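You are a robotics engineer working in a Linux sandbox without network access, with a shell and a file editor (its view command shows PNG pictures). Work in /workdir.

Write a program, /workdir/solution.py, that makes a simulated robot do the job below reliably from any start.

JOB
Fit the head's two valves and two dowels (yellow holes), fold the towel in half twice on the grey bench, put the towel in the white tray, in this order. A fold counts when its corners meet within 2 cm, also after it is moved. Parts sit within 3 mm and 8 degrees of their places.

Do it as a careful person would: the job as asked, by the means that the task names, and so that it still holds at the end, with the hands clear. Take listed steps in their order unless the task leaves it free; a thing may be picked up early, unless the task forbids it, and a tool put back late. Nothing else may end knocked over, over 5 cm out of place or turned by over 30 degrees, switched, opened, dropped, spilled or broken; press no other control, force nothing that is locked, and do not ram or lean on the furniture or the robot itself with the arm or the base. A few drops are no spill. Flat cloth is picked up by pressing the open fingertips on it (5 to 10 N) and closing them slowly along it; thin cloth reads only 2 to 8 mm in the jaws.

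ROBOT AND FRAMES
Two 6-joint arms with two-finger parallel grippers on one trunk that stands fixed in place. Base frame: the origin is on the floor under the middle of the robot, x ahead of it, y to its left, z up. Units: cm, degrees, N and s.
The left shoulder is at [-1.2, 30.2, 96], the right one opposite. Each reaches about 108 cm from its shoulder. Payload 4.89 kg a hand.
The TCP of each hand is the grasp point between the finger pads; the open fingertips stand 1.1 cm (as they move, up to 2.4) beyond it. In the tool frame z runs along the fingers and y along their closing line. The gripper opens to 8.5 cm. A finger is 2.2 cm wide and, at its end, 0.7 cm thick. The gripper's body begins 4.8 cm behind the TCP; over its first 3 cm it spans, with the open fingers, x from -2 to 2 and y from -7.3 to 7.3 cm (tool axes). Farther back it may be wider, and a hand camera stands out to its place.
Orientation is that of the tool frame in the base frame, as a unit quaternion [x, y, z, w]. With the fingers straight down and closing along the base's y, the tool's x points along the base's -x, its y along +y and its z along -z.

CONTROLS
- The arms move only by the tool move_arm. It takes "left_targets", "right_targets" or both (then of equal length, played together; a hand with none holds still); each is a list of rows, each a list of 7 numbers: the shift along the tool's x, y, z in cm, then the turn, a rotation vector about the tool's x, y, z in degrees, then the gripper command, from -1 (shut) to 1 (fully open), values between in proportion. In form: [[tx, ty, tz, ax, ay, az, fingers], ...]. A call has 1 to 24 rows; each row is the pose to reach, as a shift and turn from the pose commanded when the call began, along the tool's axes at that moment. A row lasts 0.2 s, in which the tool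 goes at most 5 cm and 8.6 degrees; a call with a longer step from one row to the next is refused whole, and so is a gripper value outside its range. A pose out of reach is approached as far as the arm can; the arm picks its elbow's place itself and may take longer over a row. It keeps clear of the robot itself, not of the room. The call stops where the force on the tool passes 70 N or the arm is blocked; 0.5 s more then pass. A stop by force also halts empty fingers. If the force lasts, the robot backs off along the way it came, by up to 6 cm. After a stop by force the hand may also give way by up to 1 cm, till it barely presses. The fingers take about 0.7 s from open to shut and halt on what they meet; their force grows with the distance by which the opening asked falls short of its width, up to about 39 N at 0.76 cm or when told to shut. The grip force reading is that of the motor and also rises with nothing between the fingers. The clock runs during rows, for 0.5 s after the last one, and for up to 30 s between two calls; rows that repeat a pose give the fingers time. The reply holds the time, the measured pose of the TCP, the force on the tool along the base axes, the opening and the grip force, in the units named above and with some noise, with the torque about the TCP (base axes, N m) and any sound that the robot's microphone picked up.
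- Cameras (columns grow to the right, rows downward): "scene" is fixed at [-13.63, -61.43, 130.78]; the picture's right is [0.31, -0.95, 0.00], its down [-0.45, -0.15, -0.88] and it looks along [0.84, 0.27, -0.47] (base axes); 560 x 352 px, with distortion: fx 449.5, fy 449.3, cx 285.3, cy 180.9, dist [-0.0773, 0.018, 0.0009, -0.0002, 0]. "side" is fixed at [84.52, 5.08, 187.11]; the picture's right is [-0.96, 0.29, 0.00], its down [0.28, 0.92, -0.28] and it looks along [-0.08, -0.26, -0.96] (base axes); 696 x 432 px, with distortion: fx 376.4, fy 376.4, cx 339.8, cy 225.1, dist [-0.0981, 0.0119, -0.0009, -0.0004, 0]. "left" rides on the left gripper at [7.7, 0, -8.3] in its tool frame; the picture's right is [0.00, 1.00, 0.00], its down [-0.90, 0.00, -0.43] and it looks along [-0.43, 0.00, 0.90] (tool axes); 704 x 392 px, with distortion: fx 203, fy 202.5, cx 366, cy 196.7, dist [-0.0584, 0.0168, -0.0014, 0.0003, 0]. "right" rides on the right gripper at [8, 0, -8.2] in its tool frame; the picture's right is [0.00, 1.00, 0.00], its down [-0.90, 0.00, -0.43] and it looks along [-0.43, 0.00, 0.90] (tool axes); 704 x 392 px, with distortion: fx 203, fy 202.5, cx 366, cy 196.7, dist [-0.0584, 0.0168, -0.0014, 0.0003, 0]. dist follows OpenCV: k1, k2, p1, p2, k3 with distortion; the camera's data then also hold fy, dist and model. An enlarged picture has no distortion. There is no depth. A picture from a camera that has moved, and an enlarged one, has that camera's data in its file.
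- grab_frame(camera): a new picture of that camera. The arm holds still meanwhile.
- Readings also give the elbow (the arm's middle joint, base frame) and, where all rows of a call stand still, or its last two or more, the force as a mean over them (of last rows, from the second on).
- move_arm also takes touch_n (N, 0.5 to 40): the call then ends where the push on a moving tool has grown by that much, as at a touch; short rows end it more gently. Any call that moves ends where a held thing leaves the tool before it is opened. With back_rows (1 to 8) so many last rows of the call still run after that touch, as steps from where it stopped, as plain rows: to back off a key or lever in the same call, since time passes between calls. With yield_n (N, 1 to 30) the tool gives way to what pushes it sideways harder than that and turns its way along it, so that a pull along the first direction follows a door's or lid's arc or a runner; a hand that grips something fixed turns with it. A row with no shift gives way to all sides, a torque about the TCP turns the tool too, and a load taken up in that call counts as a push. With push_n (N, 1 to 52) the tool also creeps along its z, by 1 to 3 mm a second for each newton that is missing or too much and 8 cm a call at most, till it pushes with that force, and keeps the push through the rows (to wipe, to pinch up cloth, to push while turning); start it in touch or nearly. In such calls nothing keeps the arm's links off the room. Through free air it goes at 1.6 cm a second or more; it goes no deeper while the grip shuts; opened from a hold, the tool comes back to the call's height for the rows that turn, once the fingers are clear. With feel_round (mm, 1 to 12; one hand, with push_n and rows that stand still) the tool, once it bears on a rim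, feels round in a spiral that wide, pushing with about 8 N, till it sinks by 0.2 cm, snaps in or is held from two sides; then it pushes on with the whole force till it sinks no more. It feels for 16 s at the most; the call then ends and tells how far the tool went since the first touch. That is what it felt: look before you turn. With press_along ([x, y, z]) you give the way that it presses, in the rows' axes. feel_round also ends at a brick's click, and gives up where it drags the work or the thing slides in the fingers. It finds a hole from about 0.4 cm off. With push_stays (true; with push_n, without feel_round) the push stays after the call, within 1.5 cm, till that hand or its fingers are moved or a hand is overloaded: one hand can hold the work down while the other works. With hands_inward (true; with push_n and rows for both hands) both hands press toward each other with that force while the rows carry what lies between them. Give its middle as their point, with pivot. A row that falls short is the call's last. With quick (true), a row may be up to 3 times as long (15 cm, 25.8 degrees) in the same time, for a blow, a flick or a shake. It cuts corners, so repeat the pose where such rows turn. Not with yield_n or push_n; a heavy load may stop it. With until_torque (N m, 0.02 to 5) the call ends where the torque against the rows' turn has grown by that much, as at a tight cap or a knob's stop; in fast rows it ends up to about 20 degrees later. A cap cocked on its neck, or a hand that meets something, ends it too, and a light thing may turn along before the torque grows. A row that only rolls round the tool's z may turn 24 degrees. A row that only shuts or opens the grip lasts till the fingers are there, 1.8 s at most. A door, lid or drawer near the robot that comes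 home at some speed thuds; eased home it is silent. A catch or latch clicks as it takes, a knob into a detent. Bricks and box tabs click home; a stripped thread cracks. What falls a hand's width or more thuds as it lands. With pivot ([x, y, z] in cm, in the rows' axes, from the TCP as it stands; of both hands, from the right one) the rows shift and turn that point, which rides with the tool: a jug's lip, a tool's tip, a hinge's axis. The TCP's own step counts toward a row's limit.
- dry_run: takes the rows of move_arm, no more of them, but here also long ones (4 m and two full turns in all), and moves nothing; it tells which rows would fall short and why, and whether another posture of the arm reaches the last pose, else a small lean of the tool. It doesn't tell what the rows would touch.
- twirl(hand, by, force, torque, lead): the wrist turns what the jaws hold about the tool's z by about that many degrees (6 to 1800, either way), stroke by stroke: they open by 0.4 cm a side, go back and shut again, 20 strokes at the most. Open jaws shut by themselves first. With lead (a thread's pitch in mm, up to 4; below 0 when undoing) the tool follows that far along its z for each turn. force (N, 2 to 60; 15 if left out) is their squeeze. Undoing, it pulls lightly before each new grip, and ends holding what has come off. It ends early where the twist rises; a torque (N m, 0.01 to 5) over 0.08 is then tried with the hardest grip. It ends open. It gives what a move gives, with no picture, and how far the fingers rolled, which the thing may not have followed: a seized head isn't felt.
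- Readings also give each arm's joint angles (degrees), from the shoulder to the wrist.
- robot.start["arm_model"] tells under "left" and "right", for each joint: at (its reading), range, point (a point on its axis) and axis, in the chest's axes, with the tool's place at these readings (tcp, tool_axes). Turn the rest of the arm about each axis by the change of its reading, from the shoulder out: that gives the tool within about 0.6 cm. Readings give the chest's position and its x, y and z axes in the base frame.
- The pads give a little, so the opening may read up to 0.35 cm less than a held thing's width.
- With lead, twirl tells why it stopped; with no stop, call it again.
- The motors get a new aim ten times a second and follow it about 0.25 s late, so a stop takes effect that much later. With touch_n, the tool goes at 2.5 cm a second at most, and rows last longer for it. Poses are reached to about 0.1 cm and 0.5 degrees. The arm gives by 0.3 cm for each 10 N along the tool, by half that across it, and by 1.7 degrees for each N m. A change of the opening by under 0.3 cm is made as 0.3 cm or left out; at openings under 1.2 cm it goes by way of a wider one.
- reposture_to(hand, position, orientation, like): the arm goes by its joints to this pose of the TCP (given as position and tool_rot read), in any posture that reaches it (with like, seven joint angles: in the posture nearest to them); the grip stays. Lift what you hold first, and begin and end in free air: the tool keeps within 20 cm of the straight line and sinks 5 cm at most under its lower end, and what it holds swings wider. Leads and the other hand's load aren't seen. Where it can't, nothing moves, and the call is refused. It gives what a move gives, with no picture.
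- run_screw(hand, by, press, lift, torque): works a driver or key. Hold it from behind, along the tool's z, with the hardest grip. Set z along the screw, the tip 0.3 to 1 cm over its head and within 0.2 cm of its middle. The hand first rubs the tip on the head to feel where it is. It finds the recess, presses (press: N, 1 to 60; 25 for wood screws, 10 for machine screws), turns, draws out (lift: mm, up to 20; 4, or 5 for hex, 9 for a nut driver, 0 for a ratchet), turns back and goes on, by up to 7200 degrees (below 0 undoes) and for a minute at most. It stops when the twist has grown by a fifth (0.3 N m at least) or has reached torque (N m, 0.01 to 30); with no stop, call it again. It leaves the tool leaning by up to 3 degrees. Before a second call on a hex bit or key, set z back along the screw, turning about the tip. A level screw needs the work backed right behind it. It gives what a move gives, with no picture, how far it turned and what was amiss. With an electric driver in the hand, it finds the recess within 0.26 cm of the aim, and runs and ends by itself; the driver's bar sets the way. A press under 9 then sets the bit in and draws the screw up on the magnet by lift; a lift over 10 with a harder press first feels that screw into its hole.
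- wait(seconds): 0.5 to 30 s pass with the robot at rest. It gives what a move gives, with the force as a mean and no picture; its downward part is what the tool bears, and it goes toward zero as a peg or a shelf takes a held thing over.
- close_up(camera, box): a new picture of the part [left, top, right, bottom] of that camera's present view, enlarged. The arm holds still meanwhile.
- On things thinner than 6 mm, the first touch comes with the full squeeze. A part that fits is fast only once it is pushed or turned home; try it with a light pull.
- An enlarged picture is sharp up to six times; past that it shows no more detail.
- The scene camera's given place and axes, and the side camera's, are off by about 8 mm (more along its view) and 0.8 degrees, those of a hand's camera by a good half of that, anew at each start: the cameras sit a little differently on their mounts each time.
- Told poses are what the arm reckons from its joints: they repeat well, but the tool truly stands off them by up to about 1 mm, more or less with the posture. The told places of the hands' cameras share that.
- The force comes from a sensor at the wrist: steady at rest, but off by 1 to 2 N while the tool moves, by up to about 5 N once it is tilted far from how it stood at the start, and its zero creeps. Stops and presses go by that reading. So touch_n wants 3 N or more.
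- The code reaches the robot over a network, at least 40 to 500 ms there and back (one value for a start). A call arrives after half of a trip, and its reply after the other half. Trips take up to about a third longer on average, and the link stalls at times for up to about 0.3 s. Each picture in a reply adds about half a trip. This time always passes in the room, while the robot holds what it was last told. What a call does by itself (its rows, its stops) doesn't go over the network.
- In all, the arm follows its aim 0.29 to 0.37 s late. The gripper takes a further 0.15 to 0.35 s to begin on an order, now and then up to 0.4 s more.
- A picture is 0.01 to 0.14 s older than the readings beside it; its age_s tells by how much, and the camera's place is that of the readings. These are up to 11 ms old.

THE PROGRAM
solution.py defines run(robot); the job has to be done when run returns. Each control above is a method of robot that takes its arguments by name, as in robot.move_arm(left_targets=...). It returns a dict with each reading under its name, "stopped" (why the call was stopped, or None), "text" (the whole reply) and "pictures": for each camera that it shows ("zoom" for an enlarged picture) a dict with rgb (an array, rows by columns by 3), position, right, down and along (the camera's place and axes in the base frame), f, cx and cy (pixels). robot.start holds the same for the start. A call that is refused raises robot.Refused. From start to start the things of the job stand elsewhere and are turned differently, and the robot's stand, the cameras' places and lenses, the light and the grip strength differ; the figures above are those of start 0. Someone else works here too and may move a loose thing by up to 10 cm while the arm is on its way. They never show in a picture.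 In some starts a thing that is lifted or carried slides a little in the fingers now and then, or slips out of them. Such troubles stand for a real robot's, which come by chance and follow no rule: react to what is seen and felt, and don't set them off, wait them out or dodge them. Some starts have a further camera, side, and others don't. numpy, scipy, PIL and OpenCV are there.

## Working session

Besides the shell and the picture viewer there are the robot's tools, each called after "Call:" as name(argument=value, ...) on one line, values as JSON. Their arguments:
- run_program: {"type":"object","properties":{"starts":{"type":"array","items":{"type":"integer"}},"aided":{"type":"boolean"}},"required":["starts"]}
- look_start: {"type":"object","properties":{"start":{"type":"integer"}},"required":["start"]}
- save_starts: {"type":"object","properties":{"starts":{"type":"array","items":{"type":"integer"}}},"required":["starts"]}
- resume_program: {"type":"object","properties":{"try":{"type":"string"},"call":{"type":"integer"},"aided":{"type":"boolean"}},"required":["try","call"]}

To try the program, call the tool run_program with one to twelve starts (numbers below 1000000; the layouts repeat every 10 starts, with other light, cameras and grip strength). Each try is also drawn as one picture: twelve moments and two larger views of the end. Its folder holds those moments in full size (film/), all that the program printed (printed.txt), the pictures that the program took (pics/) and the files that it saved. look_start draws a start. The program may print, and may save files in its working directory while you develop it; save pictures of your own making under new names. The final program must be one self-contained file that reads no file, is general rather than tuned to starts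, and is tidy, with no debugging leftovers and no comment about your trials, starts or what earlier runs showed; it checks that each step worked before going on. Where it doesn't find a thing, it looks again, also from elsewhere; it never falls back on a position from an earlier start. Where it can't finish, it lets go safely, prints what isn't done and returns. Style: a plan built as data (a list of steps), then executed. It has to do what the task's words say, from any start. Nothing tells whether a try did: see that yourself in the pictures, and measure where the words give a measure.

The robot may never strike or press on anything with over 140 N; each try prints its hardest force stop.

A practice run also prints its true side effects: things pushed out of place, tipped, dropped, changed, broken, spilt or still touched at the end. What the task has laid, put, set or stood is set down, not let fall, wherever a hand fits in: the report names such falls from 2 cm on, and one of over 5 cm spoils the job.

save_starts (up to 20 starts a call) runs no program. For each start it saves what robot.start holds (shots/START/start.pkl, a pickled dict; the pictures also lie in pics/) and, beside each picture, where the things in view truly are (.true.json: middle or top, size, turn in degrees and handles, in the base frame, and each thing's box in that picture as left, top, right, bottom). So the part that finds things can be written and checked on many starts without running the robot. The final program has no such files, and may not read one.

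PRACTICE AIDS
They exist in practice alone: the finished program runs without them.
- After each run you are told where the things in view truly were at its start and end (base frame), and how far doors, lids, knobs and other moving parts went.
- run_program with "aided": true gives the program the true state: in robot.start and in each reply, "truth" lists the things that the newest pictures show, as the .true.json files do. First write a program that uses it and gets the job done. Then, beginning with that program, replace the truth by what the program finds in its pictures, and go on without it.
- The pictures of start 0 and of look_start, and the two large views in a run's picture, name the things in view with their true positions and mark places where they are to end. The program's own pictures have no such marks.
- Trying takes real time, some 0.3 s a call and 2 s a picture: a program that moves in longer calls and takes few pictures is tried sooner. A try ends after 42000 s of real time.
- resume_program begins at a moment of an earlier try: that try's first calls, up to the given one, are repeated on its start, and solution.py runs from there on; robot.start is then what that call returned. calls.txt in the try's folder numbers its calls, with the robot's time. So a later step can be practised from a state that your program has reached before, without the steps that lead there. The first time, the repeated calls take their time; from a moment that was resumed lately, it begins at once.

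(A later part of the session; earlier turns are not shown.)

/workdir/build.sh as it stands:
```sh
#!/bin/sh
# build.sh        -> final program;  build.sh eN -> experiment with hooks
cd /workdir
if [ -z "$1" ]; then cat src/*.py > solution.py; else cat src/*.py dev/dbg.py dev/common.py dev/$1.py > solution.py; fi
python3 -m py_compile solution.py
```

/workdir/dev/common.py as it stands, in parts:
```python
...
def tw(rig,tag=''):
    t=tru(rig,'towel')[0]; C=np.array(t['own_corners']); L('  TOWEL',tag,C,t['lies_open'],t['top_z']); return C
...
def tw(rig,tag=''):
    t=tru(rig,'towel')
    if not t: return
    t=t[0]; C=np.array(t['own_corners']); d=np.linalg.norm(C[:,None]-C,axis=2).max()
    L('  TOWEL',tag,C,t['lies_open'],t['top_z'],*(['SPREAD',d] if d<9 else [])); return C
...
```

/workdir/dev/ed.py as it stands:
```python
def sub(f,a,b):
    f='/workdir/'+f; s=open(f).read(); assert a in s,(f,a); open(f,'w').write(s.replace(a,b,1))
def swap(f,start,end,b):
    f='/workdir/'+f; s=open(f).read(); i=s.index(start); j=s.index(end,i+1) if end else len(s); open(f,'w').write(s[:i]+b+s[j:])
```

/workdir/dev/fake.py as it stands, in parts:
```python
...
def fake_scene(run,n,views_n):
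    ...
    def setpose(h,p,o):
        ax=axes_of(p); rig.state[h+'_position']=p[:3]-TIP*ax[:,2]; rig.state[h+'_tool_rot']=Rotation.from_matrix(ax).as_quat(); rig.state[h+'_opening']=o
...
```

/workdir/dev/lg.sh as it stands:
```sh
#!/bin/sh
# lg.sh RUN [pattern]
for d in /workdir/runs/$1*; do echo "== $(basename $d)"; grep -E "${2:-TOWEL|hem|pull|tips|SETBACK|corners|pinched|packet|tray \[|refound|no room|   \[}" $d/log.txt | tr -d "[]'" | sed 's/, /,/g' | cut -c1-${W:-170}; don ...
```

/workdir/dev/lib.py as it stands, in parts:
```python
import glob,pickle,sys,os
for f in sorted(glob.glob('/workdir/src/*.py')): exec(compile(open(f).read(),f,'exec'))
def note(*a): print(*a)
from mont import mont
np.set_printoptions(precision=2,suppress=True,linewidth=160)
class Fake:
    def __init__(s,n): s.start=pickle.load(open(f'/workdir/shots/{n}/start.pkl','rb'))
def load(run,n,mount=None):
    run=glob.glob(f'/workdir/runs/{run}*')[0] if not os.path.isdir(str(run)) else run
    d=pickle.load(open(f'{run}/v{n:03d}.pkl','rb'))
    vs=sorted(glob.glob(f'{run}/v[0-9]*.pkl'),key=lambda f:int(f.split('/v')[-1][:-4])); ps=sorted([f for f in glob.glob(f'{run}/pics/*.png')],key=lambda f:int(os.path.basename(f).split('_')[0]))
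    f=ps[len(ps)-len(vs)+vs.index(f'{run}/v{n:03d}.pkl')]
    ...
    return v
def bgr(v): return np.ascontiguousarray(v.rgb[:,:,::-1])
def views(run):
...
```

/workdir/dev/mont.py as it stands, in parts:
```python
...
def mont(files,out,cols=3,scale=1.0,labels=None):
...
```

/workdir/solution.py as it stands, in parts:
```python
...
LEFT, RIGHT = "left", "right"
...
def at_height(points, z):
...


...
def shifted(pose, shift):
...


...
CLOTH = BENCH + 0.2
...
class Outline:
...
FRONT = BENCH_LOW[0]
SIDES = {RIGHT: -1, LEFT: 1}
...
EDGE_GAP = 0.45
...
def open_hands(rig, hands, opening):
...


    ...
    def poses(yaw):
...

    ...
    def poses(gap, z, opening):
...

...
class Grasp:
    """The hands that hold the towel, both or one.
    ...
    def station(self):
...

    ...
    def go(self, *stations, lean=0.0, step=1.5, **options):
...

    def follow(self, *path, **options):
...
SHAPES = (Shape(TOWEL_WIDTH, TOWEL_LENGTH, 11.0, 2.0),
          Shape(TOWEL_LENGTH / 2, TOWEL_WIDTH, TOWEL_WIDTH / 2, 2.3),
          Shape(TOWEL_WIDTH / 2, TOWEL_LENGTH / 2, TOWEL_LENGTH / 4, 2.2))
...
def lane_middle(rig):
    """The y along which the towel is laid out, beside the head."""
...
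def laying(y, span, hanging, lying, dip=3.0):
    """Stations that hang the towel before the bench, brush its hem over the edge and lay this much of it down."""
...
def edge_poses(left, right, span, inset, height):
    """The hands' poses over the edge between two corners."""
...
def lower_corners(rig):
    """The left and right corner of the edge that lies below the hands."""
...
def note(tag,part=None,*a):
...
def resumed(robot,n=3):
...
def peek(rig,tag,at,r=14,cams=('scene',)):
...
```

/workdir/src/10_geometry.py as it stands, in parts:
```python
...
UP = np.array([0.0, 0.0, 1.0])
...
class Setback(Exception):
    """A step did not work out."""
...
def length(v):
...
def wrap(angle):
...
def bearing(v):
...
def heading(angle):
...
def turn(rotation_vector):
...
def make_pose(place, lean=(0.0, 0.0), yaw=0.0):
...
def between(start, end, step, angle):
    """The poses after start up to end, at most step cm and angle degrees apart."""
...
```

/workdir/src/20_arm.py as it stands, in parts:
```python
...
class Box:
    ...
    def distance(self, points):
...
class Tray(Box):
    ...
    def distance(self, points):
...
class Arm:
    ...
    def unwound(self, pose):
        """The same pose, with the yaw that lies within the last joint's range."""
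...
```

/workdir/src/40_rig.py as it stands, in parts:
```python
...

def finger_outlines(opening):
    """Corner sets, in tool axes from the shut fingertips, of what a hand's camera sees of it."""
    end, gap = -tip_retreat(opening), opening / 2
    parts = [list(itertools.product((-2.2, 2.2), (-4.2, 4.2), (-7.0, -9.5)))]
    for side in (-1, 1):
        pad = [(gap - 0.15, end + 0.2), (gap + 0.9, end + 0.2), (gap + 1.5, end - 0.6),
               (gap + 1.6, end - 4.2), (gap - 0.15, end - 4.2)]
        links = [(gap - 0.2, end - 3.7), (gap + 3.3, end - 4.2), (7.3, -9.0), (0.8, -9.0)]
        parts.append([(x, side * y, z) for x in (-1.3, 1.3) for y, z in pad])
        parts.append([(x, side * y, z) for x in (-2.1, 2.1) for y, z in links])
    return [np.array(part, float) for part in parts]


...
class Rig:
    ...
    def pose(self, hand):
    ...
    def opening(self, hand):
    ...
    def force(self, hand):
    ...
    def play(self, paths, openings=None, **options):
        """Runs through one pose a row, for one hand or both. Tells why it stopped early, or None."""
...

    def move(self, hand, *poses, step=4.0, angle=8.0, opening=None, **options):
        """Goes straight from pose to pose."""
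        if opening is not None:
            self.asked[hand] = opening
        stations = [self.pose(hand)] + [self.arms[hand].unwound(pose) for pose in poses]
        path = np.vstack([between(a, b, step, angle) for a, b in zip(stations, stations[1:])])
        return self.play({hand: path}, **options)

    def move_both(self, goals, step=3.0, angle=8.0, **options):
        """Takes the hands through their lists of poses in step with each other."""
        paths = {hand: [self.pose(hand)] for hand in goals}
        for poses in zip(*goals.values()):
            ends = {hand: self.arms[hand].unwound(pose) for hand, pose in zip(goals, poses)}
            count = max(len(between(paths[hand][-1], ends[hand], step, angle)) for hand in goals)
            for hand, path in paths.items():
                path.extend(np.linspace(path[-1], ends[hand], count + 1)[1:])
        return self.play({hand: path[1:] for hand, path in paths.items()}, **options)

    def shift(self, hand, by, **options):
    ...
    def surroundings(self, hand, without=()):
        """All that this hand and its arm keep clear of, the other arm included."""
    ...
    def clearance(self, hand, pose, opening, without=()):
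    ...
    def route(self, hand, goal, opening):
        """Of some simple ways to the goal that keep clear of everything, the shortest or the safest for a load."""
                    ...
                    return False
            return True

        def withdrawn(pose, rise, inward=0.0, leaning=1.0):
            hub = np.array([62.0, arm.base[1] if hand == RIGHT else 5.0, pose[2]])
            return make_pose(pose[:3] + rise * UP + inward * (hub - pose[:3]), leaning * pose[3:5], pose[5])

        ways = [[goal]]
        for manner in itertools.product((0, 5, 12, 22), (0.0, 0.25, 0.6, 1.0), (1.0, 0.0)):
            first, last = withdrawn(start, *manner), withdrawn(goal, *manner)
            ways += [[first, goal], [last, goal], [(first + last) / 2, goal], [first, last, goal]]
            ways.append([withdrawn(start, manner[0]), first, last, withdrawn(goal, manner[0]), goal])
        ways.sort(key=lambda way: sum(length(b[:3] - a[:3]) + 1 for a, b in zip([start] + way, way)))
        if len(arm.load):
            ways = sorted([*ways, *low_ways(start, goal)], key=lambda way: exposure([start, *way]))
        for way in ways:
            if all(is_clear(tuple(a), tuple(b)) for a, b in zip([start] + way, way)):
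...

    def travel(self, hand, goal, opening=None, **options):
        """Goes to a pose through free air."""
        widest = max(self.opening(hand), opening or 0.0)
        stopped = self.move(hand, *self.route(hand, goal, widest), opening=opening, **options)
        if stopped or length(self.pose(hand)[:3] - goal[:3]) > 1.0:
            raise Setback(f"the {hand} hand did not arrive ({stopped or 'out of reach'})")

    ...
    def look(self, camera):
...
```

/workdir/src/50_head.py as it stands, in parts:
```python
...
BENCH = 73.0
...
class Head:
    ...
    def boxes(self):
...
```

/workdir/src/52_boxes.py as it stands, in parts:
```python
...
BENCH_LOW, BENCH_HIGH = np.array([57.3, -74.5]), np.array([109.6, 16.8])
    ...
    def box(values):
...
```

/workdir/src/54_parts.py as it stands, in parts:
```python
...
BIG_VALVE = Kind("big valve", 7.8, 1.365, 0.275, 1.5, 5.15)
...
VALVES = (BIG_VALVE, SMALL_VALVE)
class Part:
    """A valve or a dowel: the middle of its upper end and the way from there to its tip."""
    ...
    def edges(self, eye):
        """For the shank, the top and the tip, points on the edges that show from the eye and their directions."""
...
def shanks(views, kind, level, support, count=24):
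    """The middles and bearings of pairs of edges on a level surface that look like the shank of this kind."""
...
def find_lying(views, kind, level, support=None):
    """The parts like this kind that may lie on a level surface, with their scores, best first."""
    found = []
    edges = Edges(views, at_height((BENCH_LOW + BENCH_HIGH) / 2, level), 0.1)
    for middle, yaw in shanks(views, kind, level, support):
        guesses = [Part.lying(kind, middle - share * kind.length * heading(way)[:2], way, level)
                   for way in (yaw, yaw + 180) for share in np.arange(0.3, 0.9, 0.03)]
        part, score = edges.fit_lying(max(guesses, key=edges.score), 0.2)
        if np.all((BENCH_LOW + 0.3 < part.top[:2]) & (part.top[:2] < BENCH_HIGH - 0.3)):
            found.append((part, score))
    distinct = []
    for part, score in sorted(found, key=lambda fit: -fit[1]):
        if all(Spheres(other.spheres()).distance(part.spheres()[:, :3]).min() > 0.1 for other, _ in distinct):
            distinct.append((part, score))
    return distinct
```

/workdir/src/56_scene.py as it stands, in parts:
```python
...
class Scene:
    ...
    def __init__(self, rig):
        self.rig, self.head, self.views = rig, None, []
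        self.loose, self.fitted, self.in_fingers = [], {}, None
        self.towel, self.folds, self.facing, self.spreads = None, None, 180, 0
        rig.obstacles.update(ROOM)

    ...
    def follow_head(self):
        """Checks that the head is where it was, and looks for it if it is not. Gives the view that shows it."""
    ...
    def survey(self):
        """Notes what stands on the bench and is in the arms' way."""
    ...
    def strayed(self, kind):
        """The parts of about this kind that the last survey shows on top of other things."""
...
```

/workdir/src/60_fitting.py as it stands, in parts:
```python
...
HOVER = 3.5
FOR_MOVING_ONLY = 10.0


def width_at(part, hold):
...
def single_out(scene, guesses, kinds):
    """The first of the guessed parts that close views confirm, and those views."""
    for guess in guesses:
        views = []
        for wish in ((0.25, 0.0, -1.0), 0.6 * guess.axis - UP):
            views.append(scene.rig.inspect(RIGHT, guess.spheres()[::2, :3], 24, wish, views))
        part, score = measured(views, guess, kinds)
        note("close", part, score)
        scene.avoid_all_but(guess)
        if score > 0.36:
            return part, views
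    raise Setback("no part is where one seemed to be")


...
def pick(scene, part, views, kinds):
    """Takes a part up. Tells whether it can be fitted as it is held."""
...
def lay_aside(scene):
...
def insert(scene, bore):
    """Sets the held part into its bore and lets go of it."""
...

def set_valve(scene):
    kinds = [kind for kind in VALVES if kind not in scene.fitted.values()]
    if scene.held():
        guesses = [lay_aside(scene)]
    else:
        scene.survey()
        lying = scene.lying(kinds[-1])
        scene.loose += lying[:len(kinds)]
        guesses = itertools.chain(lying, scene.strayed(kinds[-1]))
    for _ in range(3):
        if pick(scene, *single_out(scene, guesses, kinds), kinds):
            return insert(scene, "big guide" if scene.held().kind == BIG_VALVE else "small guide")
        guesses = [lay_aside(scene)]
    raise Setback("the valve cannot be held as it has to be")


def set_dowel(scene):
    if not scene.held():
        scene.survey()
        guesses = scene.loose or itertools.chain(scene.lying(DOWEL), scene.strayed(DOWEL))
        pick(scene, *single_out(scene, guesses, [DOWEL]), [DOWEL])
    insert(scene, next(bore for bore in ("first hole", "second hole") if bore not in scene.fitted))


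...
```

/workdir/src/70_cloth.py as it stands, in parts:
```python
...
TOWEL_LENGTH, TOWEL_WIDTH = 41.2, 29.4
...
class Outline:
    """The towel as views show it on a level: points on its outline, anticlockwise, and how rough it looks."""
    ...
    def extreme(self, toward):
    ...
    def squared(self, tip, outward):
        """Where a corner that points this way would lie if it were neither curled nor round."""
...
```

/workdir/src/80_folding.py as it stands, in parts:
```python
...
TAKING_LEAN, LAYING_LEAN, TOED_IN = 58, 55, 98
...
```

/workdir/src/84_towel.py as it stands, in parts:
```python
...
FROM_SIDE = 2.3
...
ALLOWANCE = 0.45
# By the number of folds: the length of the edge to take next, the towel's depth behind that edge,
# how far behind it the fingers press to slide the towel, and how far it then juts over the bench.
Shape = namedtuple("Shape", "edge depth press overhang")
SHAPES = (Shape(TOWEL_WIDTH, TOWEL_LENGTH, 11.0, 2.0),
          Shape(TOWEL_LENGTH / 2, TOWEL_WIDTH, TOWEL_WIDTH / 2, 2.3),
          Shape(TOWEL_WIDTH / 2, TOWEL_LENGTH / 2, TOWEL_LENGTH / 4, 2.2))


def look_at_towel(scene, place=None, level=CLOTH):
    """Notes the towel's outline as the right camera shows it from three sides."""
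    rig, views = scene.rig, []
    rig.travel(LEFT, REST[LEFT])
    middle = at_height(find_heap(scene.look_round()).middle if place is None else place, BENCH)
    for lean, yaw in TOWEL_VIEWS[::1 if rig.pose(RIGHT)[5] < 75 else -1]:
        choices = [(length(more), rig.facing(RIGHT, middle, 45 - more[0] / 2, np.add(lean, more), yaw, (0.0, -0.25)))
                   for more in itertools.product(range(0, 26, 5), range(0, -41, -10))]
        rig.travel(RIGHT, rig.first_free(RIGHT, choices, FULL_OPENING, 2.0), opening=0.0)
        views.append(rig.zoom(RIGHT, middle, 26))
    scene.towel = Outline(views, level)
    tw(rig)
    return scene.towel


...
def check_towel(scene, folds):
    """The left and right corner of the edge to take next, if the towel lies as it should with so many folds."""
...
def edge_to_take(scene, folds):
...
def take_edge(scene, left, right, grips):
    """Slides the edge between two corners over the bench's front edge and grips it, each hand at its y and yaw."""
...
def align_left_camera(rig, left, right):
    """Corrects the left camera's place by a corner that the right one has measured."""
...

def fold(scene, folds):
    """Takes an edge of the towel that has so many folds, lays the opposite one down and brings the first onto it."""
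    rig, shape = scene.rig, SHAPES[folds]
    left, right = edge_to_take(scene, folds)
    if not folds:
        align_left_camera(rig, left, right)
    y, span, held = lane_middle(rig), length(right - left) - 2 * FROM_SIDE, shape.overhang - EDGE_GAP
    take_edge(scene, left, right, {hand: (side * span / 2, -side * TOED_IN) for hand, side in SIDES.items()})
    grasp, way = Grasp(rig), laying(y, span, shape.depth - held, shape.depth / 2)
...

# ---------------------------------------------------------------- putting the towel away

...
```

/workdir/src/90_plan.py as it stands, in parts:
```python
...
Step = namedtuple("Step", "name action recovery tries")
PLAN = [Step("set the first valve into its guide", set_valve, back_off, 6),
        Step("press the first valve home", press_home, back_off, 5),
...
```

```bash
cd /workdir; cat > dev/e37.py <<'E'
def run(robot):
    rig,scene=resumed(robot,N)
    rig.mounts[RIGHT]=np.array(MR); rig.mounts[LEFT]=np.array(ML)
    folds=FOLDS; shape=SHAPES[folds]; y=lane_middle(rig); held=shape.overhang-EDGE_GAP
    grasp=Grasp(rig); span=grasp.station[4]
    expected = at_height([(FRONT + 5, y + side * shape.edge / 2) for side in (1, -1)], CLOTH)
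    def see(tag):
        tips=lower_corners(rig); C=peek(rig,tag,np.array([72,y,77.]),16); low=C[np.argsort(C[:,2])[:2]]; low=low[np.argsort(-low[:,1])]
        note('SEE',None,tag,low[:,:2],(tips-low)[:,:2]); return tips
    for less in VARIANTS:
        way=laying(y, span, shape.depth - held, shape.depth / 2-less)
        grasp.go(grasp.station + [3, 0, 10, 0, 0], way[0] + [6, 0, 0, 0, 0], *way[:2], lean=25)
        grasp.go(*way[2:], lean=25, step=1.0)
        see('apex')
        grasp.follow(edge_poses(*expected, span, held + 5.5, 7.0), step=1.0)
        tips=see('7')
        inset = held + 0.1 + 0.25 * folds
        for more,h in ((1.4,3.0),(0,1.5)):
            grasp.follow(edge_poses(*tips, span, inset + more, h), step=0.5); see(str(h))
    open_hands(rig, SIDES, 1.3)
    grasp.follow(*({hand: shifted(pose, back) for hand, pose in grasp.poses.items()} for back in ((-4, 0, 0.5), (-7, 0, 5))), step=0.7)
    see('end')
E
./build.sh e37; echo "N,FOLDS,MR,ML,VARIANTS=3,0,[0.15, 0.43, 0.08, 0.25, 0.31, 0.16],[0.14,0.55,0.47,0,0,0],(1.5,)" >> solution.py
```

```text
(no output)
```

Call:
resume_program(try="053_start33", call=332, aided=true)

```text
start 33: the program ran to its end; ended at 675 s after 27 calls; force stops 0; side effects: none; picture: runs/054_start33/film.png
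truly, at the start (base frame, cm): scraped cylinder head middle [72.7, -37.9, 78.0], turned -70.0 degrees; big lapped valve middle [72.6, -72.2, 73.8], turned -55.0 degrees; small lapped valve middle [71.4, -58.5, 73.7], turned 133.0 degrees; dowel sleeve middle [61.5, -53.4, 77.6], turned -90.0 degrees; dowel sleeve middle [61.5, -56.8, 77.6], turned -90.0 degrees; towel middle [77.8, -14.3, 74.7], its own corners [[75.9, -19.8, 73.1], [87.4, -20.1, 76.1], [87.9, -2.1, 73.5], [63.0, -10.3, 73.1]], 34% lying open; grey bench top [83.4, -28.8, 73.0], turned -90.0 degrees; white tray top [95.7, -53.8, 73.4], turned -90.0 degrees; valve block middle [66.3, -55.1, 75.2], turned -90.0 degrees
truly, at the end (base frame, cm): scraped cylinder head middle [72.6, -37.8, 78.0], turned -70.0 degrees; big lapped valve middle [72.7, -38.3, 77.8], turned 89.0 degrees; small lapped valve middle [69.9, -39.2, 77.7], turned 32.0 degrees; dowel sleeve middle [68.8, -42.4, 83.2], turned 156.0 degrees; dowel sleeve middle [74.0, -34.9, 83.2], turned -90.0 degrees; towel middle [68.9, -10.5, 73.1], its own corners [[59.7, 3.6, 73.7], [60.7, -25.7, 73.4], [58.0, -25.0, 73.1], [57.4, 4.3, 73.3]], 54% lying open; grey bench top [83.4, -28.8, 73.0], turned -90.0 degrees; white tray top [95.7, -53.8, 73.4], turned -90.0 degrees; valve block middle [66.3, -55.1, 75.2], turned -90.0 degrees
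```

```bash
cd /workdir; dev/lg.sh 054 "SEE|TOWEL end"; python3 - <<'E'
import sys; sys.path.insert(0,'/workdir/dev')
from lib import *
vs=views('054'); print(vs)
ims=[]
for n in vs[-16:]:
    v=load('054',n)
    if v.d['camera']=='scene' and v.dist.any(): continue
    ims.append(cv2.resize(bgr(v),(440,250),interpolation=cv2.INTER_AREA))
mont(ims,'/tmp/m.png',3,1,['']*len(ims))
E
```

```text
== 054_start33
8 657s SEE apex 59.4,4.6,61.0,-24.6 11.3,3.18,-2.99,1.04
12 662s SEE 7 59.4,4.6,61.0,-24.6 0.36,-0.21,-0.04,-0.49
16 666s SEE 3.0 58.7,4.4,59.1,-24.9 -0.45,-0.54,14.36,-3.45
20 669s SEE 1.5 57.5,4.3,58.0,-25.0 -0.09,-0.08,0.35,-0.67
  TOWEL end 59.7,3.6,73.7,60.7,-25.7,73.4,58.0,-25.0,73.1,57.4,4.3,73.3 0.54 73.8
25 674s SEE end 57.4,4.3,58.0,-25.0 -0.66,-0.33,-0.02,-1.0
[5, 6, 7, 8, 10, 11, 12, 14, 15, 16, 18, 19, 20, 23, 24, 25]
```

View /tmp/m.png

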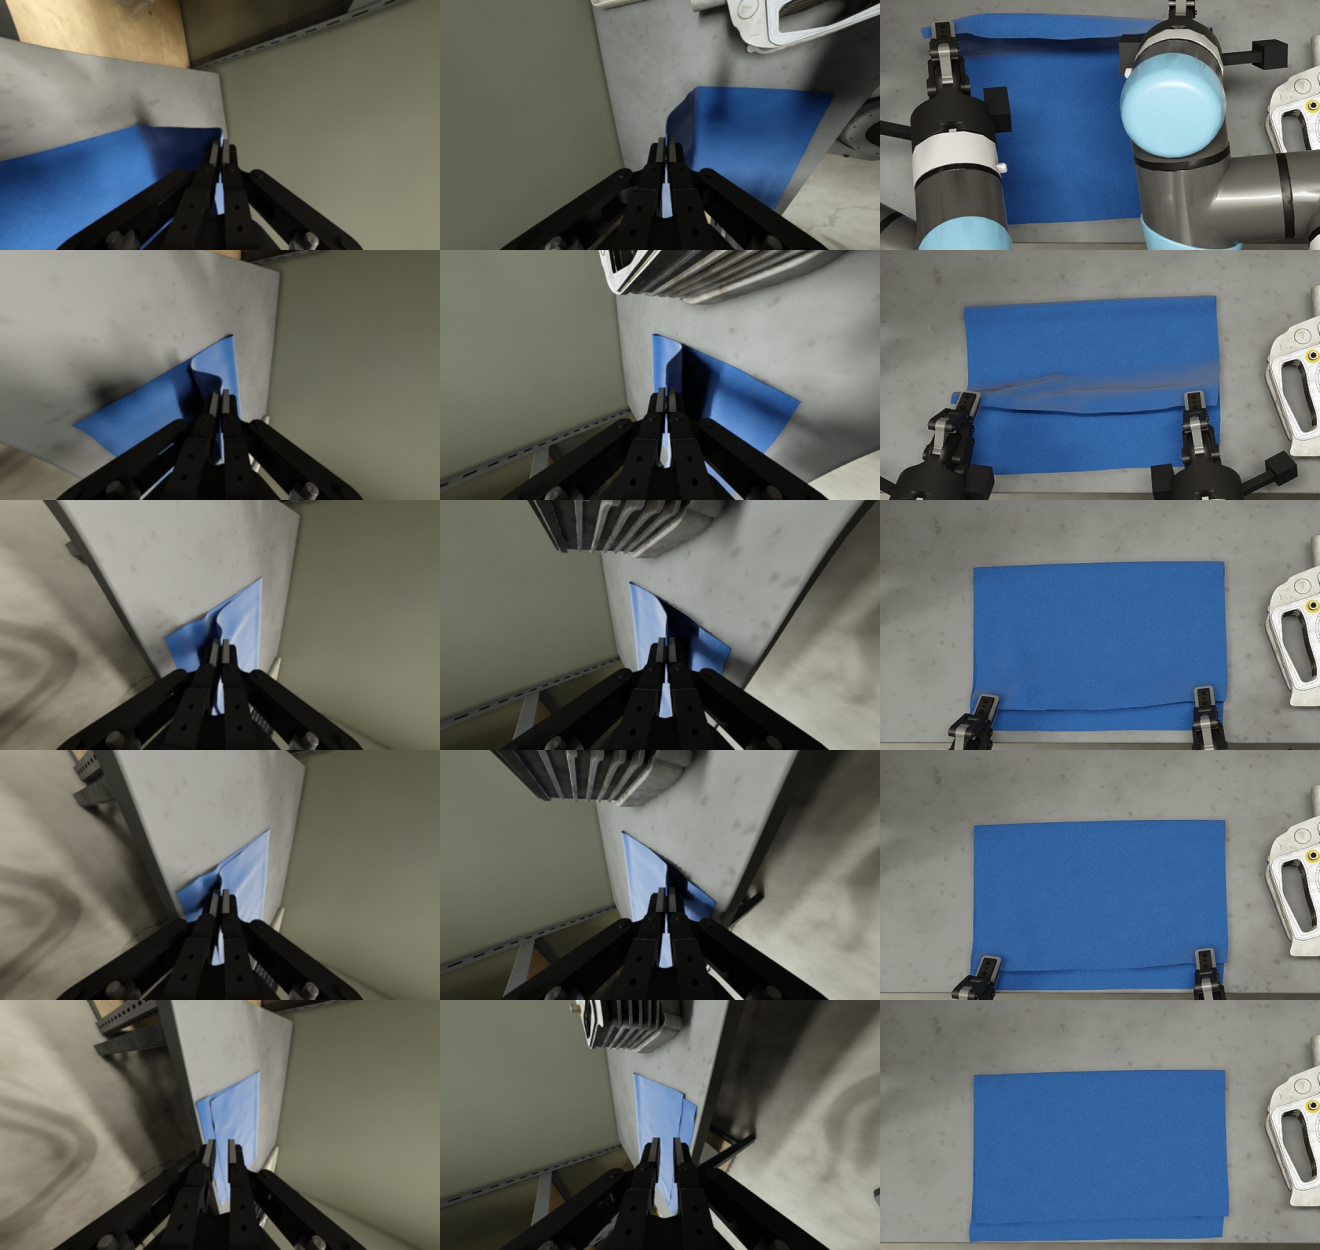

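```bash
cd /workdir; cat > /tmp/c1.py <<'E'
import sys; sys.path.insert(0,'/workdir/dev')
from lib import *
ims=[];labs=[]
for run,n in [('048_start1',101),('048_start7',101),('051_start4',73),('053_start33',341),('053_start40',277),('053_start41',356),('048_start1',130),('048_start7',130),('051_start4',102),('053_start33',371),('053_start40',306),('053_start41',385)]:
    out=[]
    for k,(a,b) in ((n-1,(135,45)),(n,(225,315))):
        v=load(run,k); o=Outline([v]); t=o.extreme(a); 
        side=o.points[np.abs(o.points[:,1]-t[1])<2.2]; f=side[np.argmax(side@heading(b*1.0+(25 if b==45 else -25)))]
        out.append(length(f-t))
    L=open(glob.glob(f'/workdir/runs/{run}*')[0]+'/log.txt').read().split('\n'); i=[j for j,l in enumerate(L) if l.startswith(f'{n} ') and 'tips' in l][0]
    nx=[x for x in L[i+2:] if 'TOWEL  ' in x][0]; pk=[x for x in L[i+2:] if 'packet' in x][0]
    print(run,n,np.round(out,1),'top',nx.split(']]')[1],pk.split(']]')[1][:32])
    ims.append(bgr(v)[60:300,220:660]); labs.append(f'{run}:{n}')
mont([(255*(i/255.)**.7).astype(np.uint8) for i in ims],'/tmp/m.png',3,1,labs)
E
python3 /tmp/c1.py
```

```text
048_start1 101 [19.1 22.5] top  0.51 74.4  [0.36, -0.21, 0.5, -0.08] -0.43
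048_start7 101 [22.7 19.6] top  0.51 74.5  [0.12, -0.12, 0.43, 0.06] -0.57
051_start4 73 [21.3 21.5] top  0.51 73.8  [0.01, 0.25, -0.29, 0.52] -0.18
053_start33 341 [20.1 22.5] top  0.55 73.8  [0.83, 0.45, 1.09, 0.33] -0.75 
053_start40 277 [20.1 21.1] top  0.5 74.4  [-0.1, 0.43, -0.09, 0.2] -0.56 
053_start41 356 [20.7 21.2] top  0.51 74.1  [-0.34, 0.47, -0.52, -0.04] -0.
048_start1 130 [14.1 16.3] top  0.26 74.9  [0.07, 0.51, 0.02, -0.11] -0.38
048_start7 130 [17.6 16.3] top  0.26 75.0  [0.15, 0.07, 0.15, 0.04] -0.34 
051_start4 102 [14.7 16.9] top  0.26 74.6 SPREAD 1.35  [0.04, 0.36, 0.18, 0.14] -0.3 0
053_start33 371 [15.1 16.1] top  0.28 74.6 SPREAD 3.44  [-0.02, 1.88, 0.07, 1.66] -0.43
053_start40 306 [14.4 16.3] top  0.26 74.9 SPREAD 1.57  [0.05, 0.7, 0.24, 0.23] -0.67 0
053_start41 385 [14.9 16.3] top  0.26 75.2 SPREAD 1.02  [-0.03, -0.09, 0.05, 0.05] -0.3
```

View /tmp/m.png

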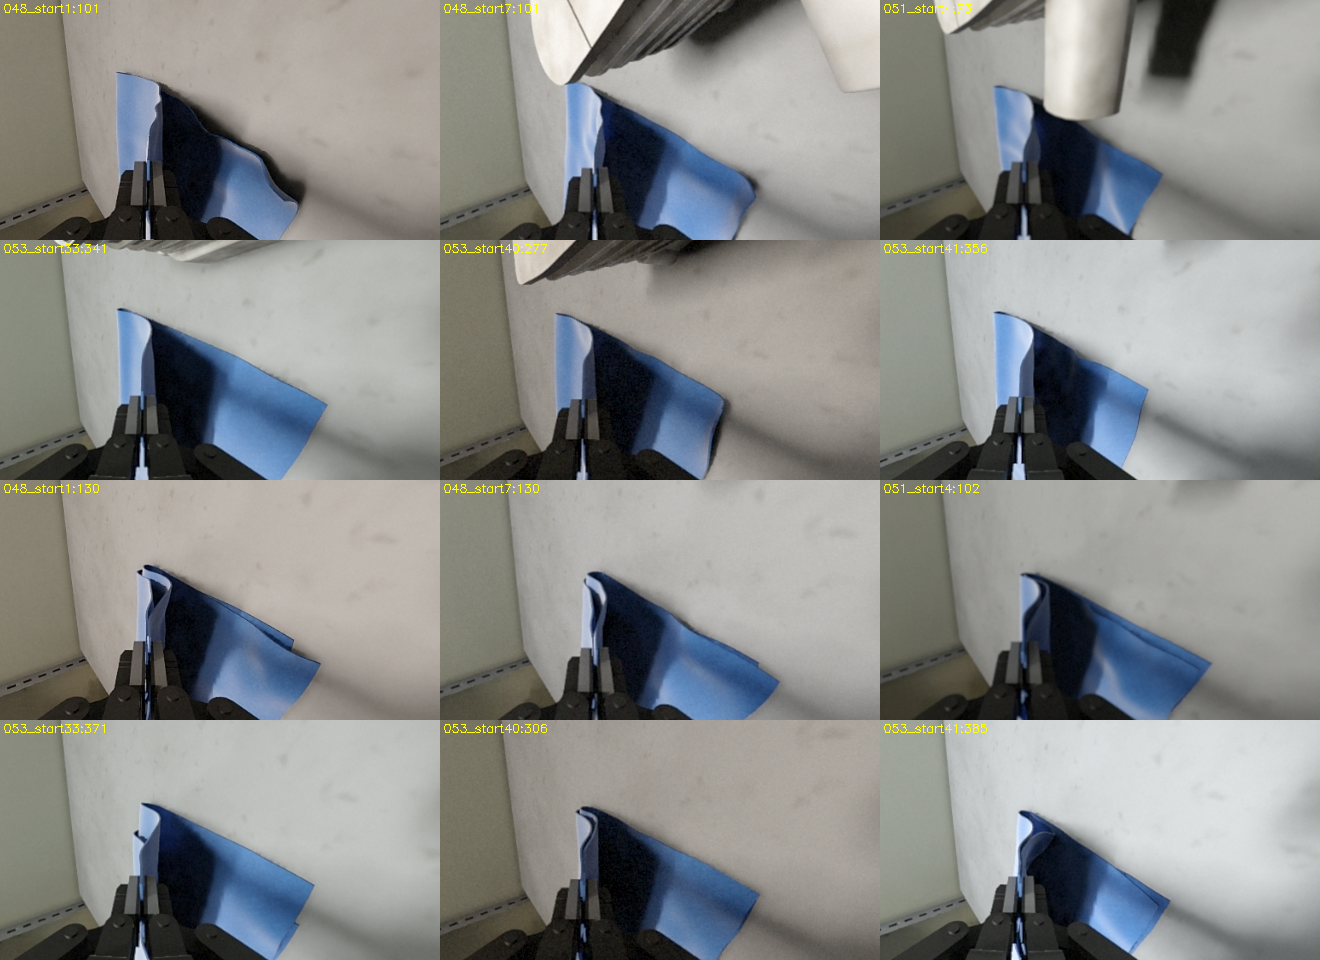

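```bash
cd /workdir; cat > /tmp/r5.py <<'E'
import sys; sys.path.insert(0,'/workdir/dev')
from fake import *
rig,sc,v=fake_scene('053_start33',381,(17,19,21,23,25,27))
del rig.obstacles['towel']
rig.setpose(RIGHT,np.array([73.62,-18.45,79,2.68,4.22,57.59]),4)
goal=np.array([74.63,-0.86,79.1,-4.79,8.78,-61.41]); arm=rig.arms[LEFT]
start=rig.pose(LEFT); print(start,rig.opening(LEFT))
def worst(p): return min((round(arm.clearance(p,4,[o]),2),n) for n,o in [*rig.obstacles.items(),("right",rig.surroundings(LEFT)[-1])])
for p in between(start,arm.unwound(goal),2,6): print(p.round(),worst(p))
print([worst(goal+[0,0,z,0,0,0]) for z in (5,12,22)])
try: print(rig.route(LEFT,goal,4))
except Setback as e: print(e)
E
python3 /tmp/r5.py
```

```text
[42.   20.11 99.94  0.34 -0.12 -0.23] 1.23
[43. 19. 99.  0.  0. -3.] (19.18, 'shelf')
[45. 18. 98. -0.  1. -6.] (17.82, 'shelf')
[46. 17. 97. -0.  1. -8.] (16.56, 'shelf')
[ 48.  16.  96.  -1.   1. -11.] (15.41, 'shelf')
[ 49.  16.  95.  -1.   2. -14.] (14.4, 'shelf')
[ 51.  15.  95.  -1.   2. -16.] (13.38, 'shelf')
[ 52.  14.  94.  -1.   3. -19.] (12.35, 'shelf')
[ 53.  13.  93.  -1.   3. -22.] (11.47, 'shelf')
[ 55.  12.  92.  -2.   3. -24.] (10.53, 'shelf')
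[ 56.  11.  91.  -2.   4. -27.] (9.29, 'shelf')
[ 58.  10.  90.  -2.   4. -29.] (8.3, 'shelf')
[ 59.   9.  89.  -2.   5. -32.] (7.64, 'shelf')
[ 60.   8.  88.  -3.   5. -35.] (6.63, 'shelf')
[ 62.   7.  87.  -3.   5. -37.] (4.98, 'shelf')
[ 63.   6.  86.  -3.   6. -40.] (3.35, 'shelf')
[ 65.   6.  85.  -3.   6. -43.] (1.75, 'shelf')
[ 66.   5.  85.  -3.   6. -45.] (0.34, 'shelf')
[ 68.   4.  84.  -4.   7. -48.] (-0.68, 'shelf')
[ 69.   3.  83.  -4.   7. -51.] (-1.07, 'shelf')
[ 70.   2.  82.  -4.   8. -53.] (-0.68, 'shelf')
[ 72.   1.  81.  -4.   8. -56.] (0.31, 'shelf')
[ 73.   0.  80.  -5.   8. -59.] (1.13, 'shelf')
[ 75.  -1.  79.  -5.   9. -61.] (1.59, 'shelf')
[(1.56, 'shelf'), (1.54, 'shelf'), (-100.0, 'back wall')]
the left hand has no clear way to [75. -1. 79.]
```

```bash
cd /workdir/dev && cat > p_.py <<'E'
from ed import *
sub('src/40_rig.py','''        def withdrawn(pose, rise, inward=0.0, leaning=1.0):
            hub = np.array([62.0, arm.base[1] if hand == RIGHT else 5.0, pose[2]])
            return make_pose(pose[:3] + rise * UP + inward * (hub - pose[:3]), leaning * pose[3:5], pose[5])
''','''        def withdrawn(pose, rise, inward=0.0, leaning=1.0):
            return make_pose([*(pose[:2] + inward * (HUBS[hand] - pose[:2])), pose[2] + rise],
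                             leaning * pose[3:5], pose[5])
''')
sub('src/40_rig.py','''(0, 5, 12, 22), (0.0, 0.25, 0.6, 1.0), (1.0, 0.0)):''','''(0, 5, 12, 22), (0.0, 0.25, 0.6, 1.0, (1.0, 0.0)), (1.0, 0.0)):''')
sub('src/40_rig.py','''def finger_outlines''','''HUBS = {LEFT: (62.0, 5.0), RIGHT: (62.0, -42.0)}
CAREFUL_BELOW = 86.0


def finger_outlines''')
sub('src/40_rig.py','''        """Goes to a pose through free air."""
        widest = max(self.opening(hand), opening or 0.0)
        stopped = self.move(hand, *self.route(hand, goal, widest), opening=opening, **options)
''','''        """Goes to a pose through free air, feeling its way where it comes down among the things on the bench."""
        *way, last = [self.pose(hand), *self.route(hand, goal, max(self.opening(hand), opening or 0.0))]
        if last[2] < CAREFUL_BELOW < way[-1][2] + 2 and last[0] > BENCH_LOW[0]:
            share = min((CAREFUL_BELOW - last[2]) / max(way[-1][2] - last[2], 0.1), 1.0)
            stopped = self.move(hand, *way[1:], last + share * (way[-1] - last), opening=opening)
            stopped = stopped or self.move(hand, last, step=1.0, touch_n=12)
        else:
            stopped = self.move(hand, *way[1:], last, opening=opening)
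''')
sub('src/40_rig.py','''def travel(self, hand, goal, opening=None, **options):''','''def travel(self, hand, goal, opening=None):''')
sub('src/54_parts.py','''    for middle, yaw in shanks(views, kind, level, support):
        guesses = [Part.lying(kind, middle - share * kind.length * heading(way)[:2], way, level)
                   for way in (yaw, yaw + 180) for share in np.arange(0.3, 0.9, 0.03)]''','''    for (middle, yaw), flip in itertools.product(shanks(views, kind, level, support), (0, 180)):
        guesses = [Part.lying(kind, middle - share * kind.length * heading(yaw + flip)[:2], yaw + flip, level)
                   for share in np.arange(0.3, 0.9, 0.03)]''')
sub('src/60_fitting.py','''        if score > 0.36:
            return part, views''','''        if score > 0.36:
            scene.follow_head()
            return part, views''')
swap('src/60_fitting.py','def set_valve','def set_dowel','''def draw_head_aside(scene):
    """Draws the head a little away from the block and the loose parts, with the shut fingertips in its chamber."""
    rig, head = scene.rig, scene.head
    rim = np.vstack([at_height(points, BENCH + 1) for box in head.boxes().values() for points, _ in box.edges(None)])

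    def room(way):
        moved = rim + HEAD_SHIFT * way
        spare = min(moved[:, 0].min() - BENCH_LOW[0] + 1, rig.obstacles["tray"].distance(moved).min() + 1)
        return 3 * min(spare, 1.0) + length(head.middle + HEAD_SHIFT * way - rig.obstacles["block"].middle) + 3 * way[1]

    way = max((heading(angle) for angle in range(0, 360, 15)), key=room)
    rig.travel(RIGHT, make_pose(head.middle + 4.0 * UP, yaw=wrap(2 * bearing(way)) / 2), opening=0.0)
    if not rig.shift(RIGHT, -4.7 * UP, step=0.4, touch_n=5):
        rig.shift(RIGHT, (HEAD_SHIFT + 1.4) * way, step=0.4, touch_n=25)
    note("drawn", None, way, rig.pose(RIGHT), rig.force(RIGHT))
    rig.move(RIGHT, *(shifted(rig.pose(RIGHT), rise * UP - 0.7 * way) for rise in (0.0, 6.0)), step=0.7)


def set_valve(scene):
    kinds = [kind for kind in VALVES if kind not in scene.fitted.values()]
    if scene.held():
        guesses = [lay_aside(scene)]
    else:
        if scene.misses in (2, 4):
            scene.follow_head()
            draw_head_aside(scene)
        scene.survey()
        scene.misses += 1
        lying = scene.lying(kinds[-1])
        scene.loose += lying[:len(kinds)]
        guesses = itertools.chain(lying, scene.strayed(kinds[-1]))
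    for _ in range(3):
        fittable = pick(scene, *single_out(scene, guesses, kinds), kinds)
        scene.misses = 0
        if fittable:
            return insert(scene, "big guide" if scene.held().kind == BIG_VALVE else "small guide")
        guesses = [lay_aside(scene)]
    raise Setback("the valve cannot be held as it has to be")


''')
sub('src/60_fitting.py','''FOR_MOVING_ONLY = 10.0
''','''FOR_MOVING_ONLY = 10.0
HEAD_SHIFT = 4.0
''')
sub('src/56_scene.py','''self.in_fingers = [], {}, None''','''self.in_fingers, self.misses = [], {}, None, 0''')
sub('src/90_plan.py','''set_valve, back_off, 6''','''set_valve, back_off, 9''')
sub('src/90_plan.py','''set_valve, back_off, 6''','''set_valve, back_off, 9''')
swap('src/84_towel.py','def fold(','# ---------------------------------------------------------------- putting','''def bend(grasp, shape, span, earlier):
    """Trails the hanging towel onto the bench and turns back over it where that bends it in its middle.

    Gives the corners of the edge that then lies below the hands, or None if it does not lie well.
    """
    rig, y, held = grasp.rig, lane_middle(grasp.rig), shape.overhang - EDGE_GAP
    way = laying(y, span, shape.depth - held, shape.depth / 2)
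    grasp.go(grasp.station + [3, 0, 10, 0, 0], way[0] + [6, 0, 0, 0, 0], *way[:2], lean=25)
    grasp.go(*way[2:4], lean=25, step=1.0)
    outline = Outline([rig.look(RIGHT)])
    ahead = outline.squared(outline.extreme(225), 225)[0] - FRONT - shape.trailed
    note("ahead", None, ahead)
    if abs(ahead) > 4.5:
        return None
    expected = at_height([(FRONT + 5 + ahead - earlier, y + side * shape.edge / 2) for side in (1, -1)], CLOTH)
    grasp.go(way[4] + [ahead - earlier, 0, 0, 0, 0], lean=25, step=1.0)
    grasp.follow(edge_poses(*expected, span, held + 5.5, 7.0), step=1.0)
    tips = lower_corners(rig)
    note("tips", None, tips)
    tw(rig)
    return tips if np.abs(tips - expected).max() < 6.0 and abs(length(tips[0] - tips[1]) - shape.edge) < 2.0 else None


def fold(scene, folds):
    """Takes an edge of the towel that has so many folds, lays the opposite one down and brings the first onto it.

    Where the lower edge is drawn away as the upper one comes, the towel is bent anew, with an earlier turn.
    """
    rig, shape = scene.rig, SHAPES[folds]
    left, right = edge_to_take(scene, folds)
    if not folds:
        align_left_camera(rig, left, right)
    span, inset = length(right - left) - 2 * FROM_SIDE, shape.overhang - EDGE_GAP + 0.1 + 0.25 * folds
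    take_edge(scene, left, right, {hand: (side * span / 2, -side * TOED_IN) for hand, side in SIDES.items()})
    grasp, earlier = Grasp(rig), 0.0
    for allowed in (1.2, 1.3, 1.5, 1.8):
        tips = bend(grasp, shape, span, earlier)
        if tips is None:
            continue
        grasp.follow(edge_poses(*tips, span, inset + 1.4, 3.0), edge_poses(*tips, span, inset, 1.5), step=0.5)
        drawn = np.clip(tips[:, 0] - [Outline([rig.look(hand)]).extreme(180)[0] for hand in (LEFT, RIGHT)], 0, 3).mean()
        note("drawn", None, drawn)
        if drawn < allowed:
            break
        earlier += 1.0
    else:
        raise Setback("the towel's lower edge does not lie where it should")
    open_hands(rig, SIDES, 1.3)
    grasp.follow(*({hand: shifted(pose, back) for hand, pose in grasp.poses.items()}
                   for back in ((-4, 0, 0.5), (-7, 0, 5))), step=0.7)
    scene.facing = 90
    look_at_towel(scene, tips.mean(axis=0) + [shape.depth / 4, 0, 0])
    check_towel(scene, folds + 1)


''')
swap('src/84_towel.py','# By the number of folds','''

def look_at_towel''','''# By the number of folds: the length of the edge to take next, the towel's depth behind that edge,
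# how far behind it the fingers press to slide the towel, how far it then juts over the bench,
# and how far from the bench's front edge the opposite one should come to lie when it is trailed.
Shape = namedtuple("Shape", "edge depth press overhang trailed")
SHAPES = (Shape(TOWEL_WIDTH, TOWEL_LENGTH, 11.0, 2.0, 7.0),
          Shape(TOWEL_LENGTH / 2, TOWEL_WIDTH, TOWEL_WIDTH / 2, 2.3, 6.1),
          Shape(TOWEL_WIDTH / 2, TOWEL_LENGTH / 2, TOWEL_LENGTH / 4, 2.2, None))
''')
E
python3 p_.py; rm p_.py; cd ..; python3 /tmp/r5.py | tail -1; python3 - <<'E'
import sys; sys.path.insert(0,'/workdir/dev')
from lib import *
o=Outline([load('054',6)]); print(o.squared(o.extreme(225),225))
for n in (18,19): print(Outline([load('054',n)]).extreme(180))
E
grep -h -A1 " tips " runs/05[13]*/log.txt | tr -d '[]' | cut -c1-130 | paste - - | sed -n '2~2p'
```

```text
[array([ 62.  ,  -0.86,  84.1 ,  -4.79,   8.78, -61.41]), array([ 74.63,  -0.86,  79.1 ,  -4.79,   8.78, -61.41])]
[ 60.44 -24.75  73.2 ]
[57.43  3.51 73.2 ]
[ 58.32 -24.87  73.2 ]
--	102 372s tips 62.3, 6.86, 73.2, 62.3, -14.13, 73.2
341 663s tips 61.29, 4.73, 73.2, 62.05, -24.75, 73.2	  TOWEL  68.3, 4.8, 80.9, 68.0, -24.3, 81.2, 62.2, -24.2, 73.2, 61.0, 5.0, 73.3 0.54 81.2
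  TOWEL  68.2, -17.7, 81.1, 62.6, -17.1, 73.1, 63.0, -20.0, 73.1, 67.8, -20.2, 81.6 0.3 81.6	--
--	306 627s tips 62.68, 2.75, 73.2, 62.68, -17.38, 73.2
356 694s tips 62.57, 5.81, 73.2, 64.5, -24.34, 73.2	  TOWEL  67.8, 5.0, 81.3, 67.8, -24.2, 81.4, 64.8, -23.8, 73.1, 63.0, 5.4, 73.4 0.51 81.4
  TOWEL  68.4, -19.8, 81.3, 63.1, -18.2, 73.1, 63.4, -17.7, 73.4, 67.9, -19.6, 81.5 0.27 81.5	
```

```bash
cd /workdir/dev && cat > p_.py <<'E'
from ed import *
sub('src/84_towel.py','11.0, 2.0, 7.0)','11.0, 2.0, 6.5)')
sub('src/84_towel.py','2.3, 6.1)','2.3, 5.8)')
swap('src/40_rig.py','''        *way, last = [self.pose''','''        if stopped or length''','''        path = self.path(hand, self.route(hand, goal, max(self.opening(hand), opening or 0.0)))
        if opening is not None:
            self.asked[hand] = opening
        free = 1 + max(np.flatnonzero((path[:, 2] > CAREFUL_BELOW) | (path[:, 0] < BENCH_LOW[0])), default=len(path))
        stopped = self.play({hand: path[:free]})
        if not stopped and free < len(path):
            stopped = self.play({hand: path[free:]}, touch_n=12)
''')
swap('src/40_rig.py','''    def move(self''','''    def move_both''','''    def path(self, hand, poses, step=4.0, angle=8.0):
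        stations = [self.pose(hand)] + [self.arms[hand].unwound(pose) for pose in poses]
        return np.vstack([between(a, b, step, angle) for a, b in zip(stations, stations[1:])])

    def move(self, hand, *poses, step=4.0, angle=8.0, **options):
        """Goes straight from pose to pose."""
        return self.play({hand: self.path(hand, poses, step, angle)}, **options)

''')
E
python3 p_.py; rm p_.py; cd ..; grep -n "move(.*opening=" src/*.py; ./build.sh e36
```

```text
(no output)
```

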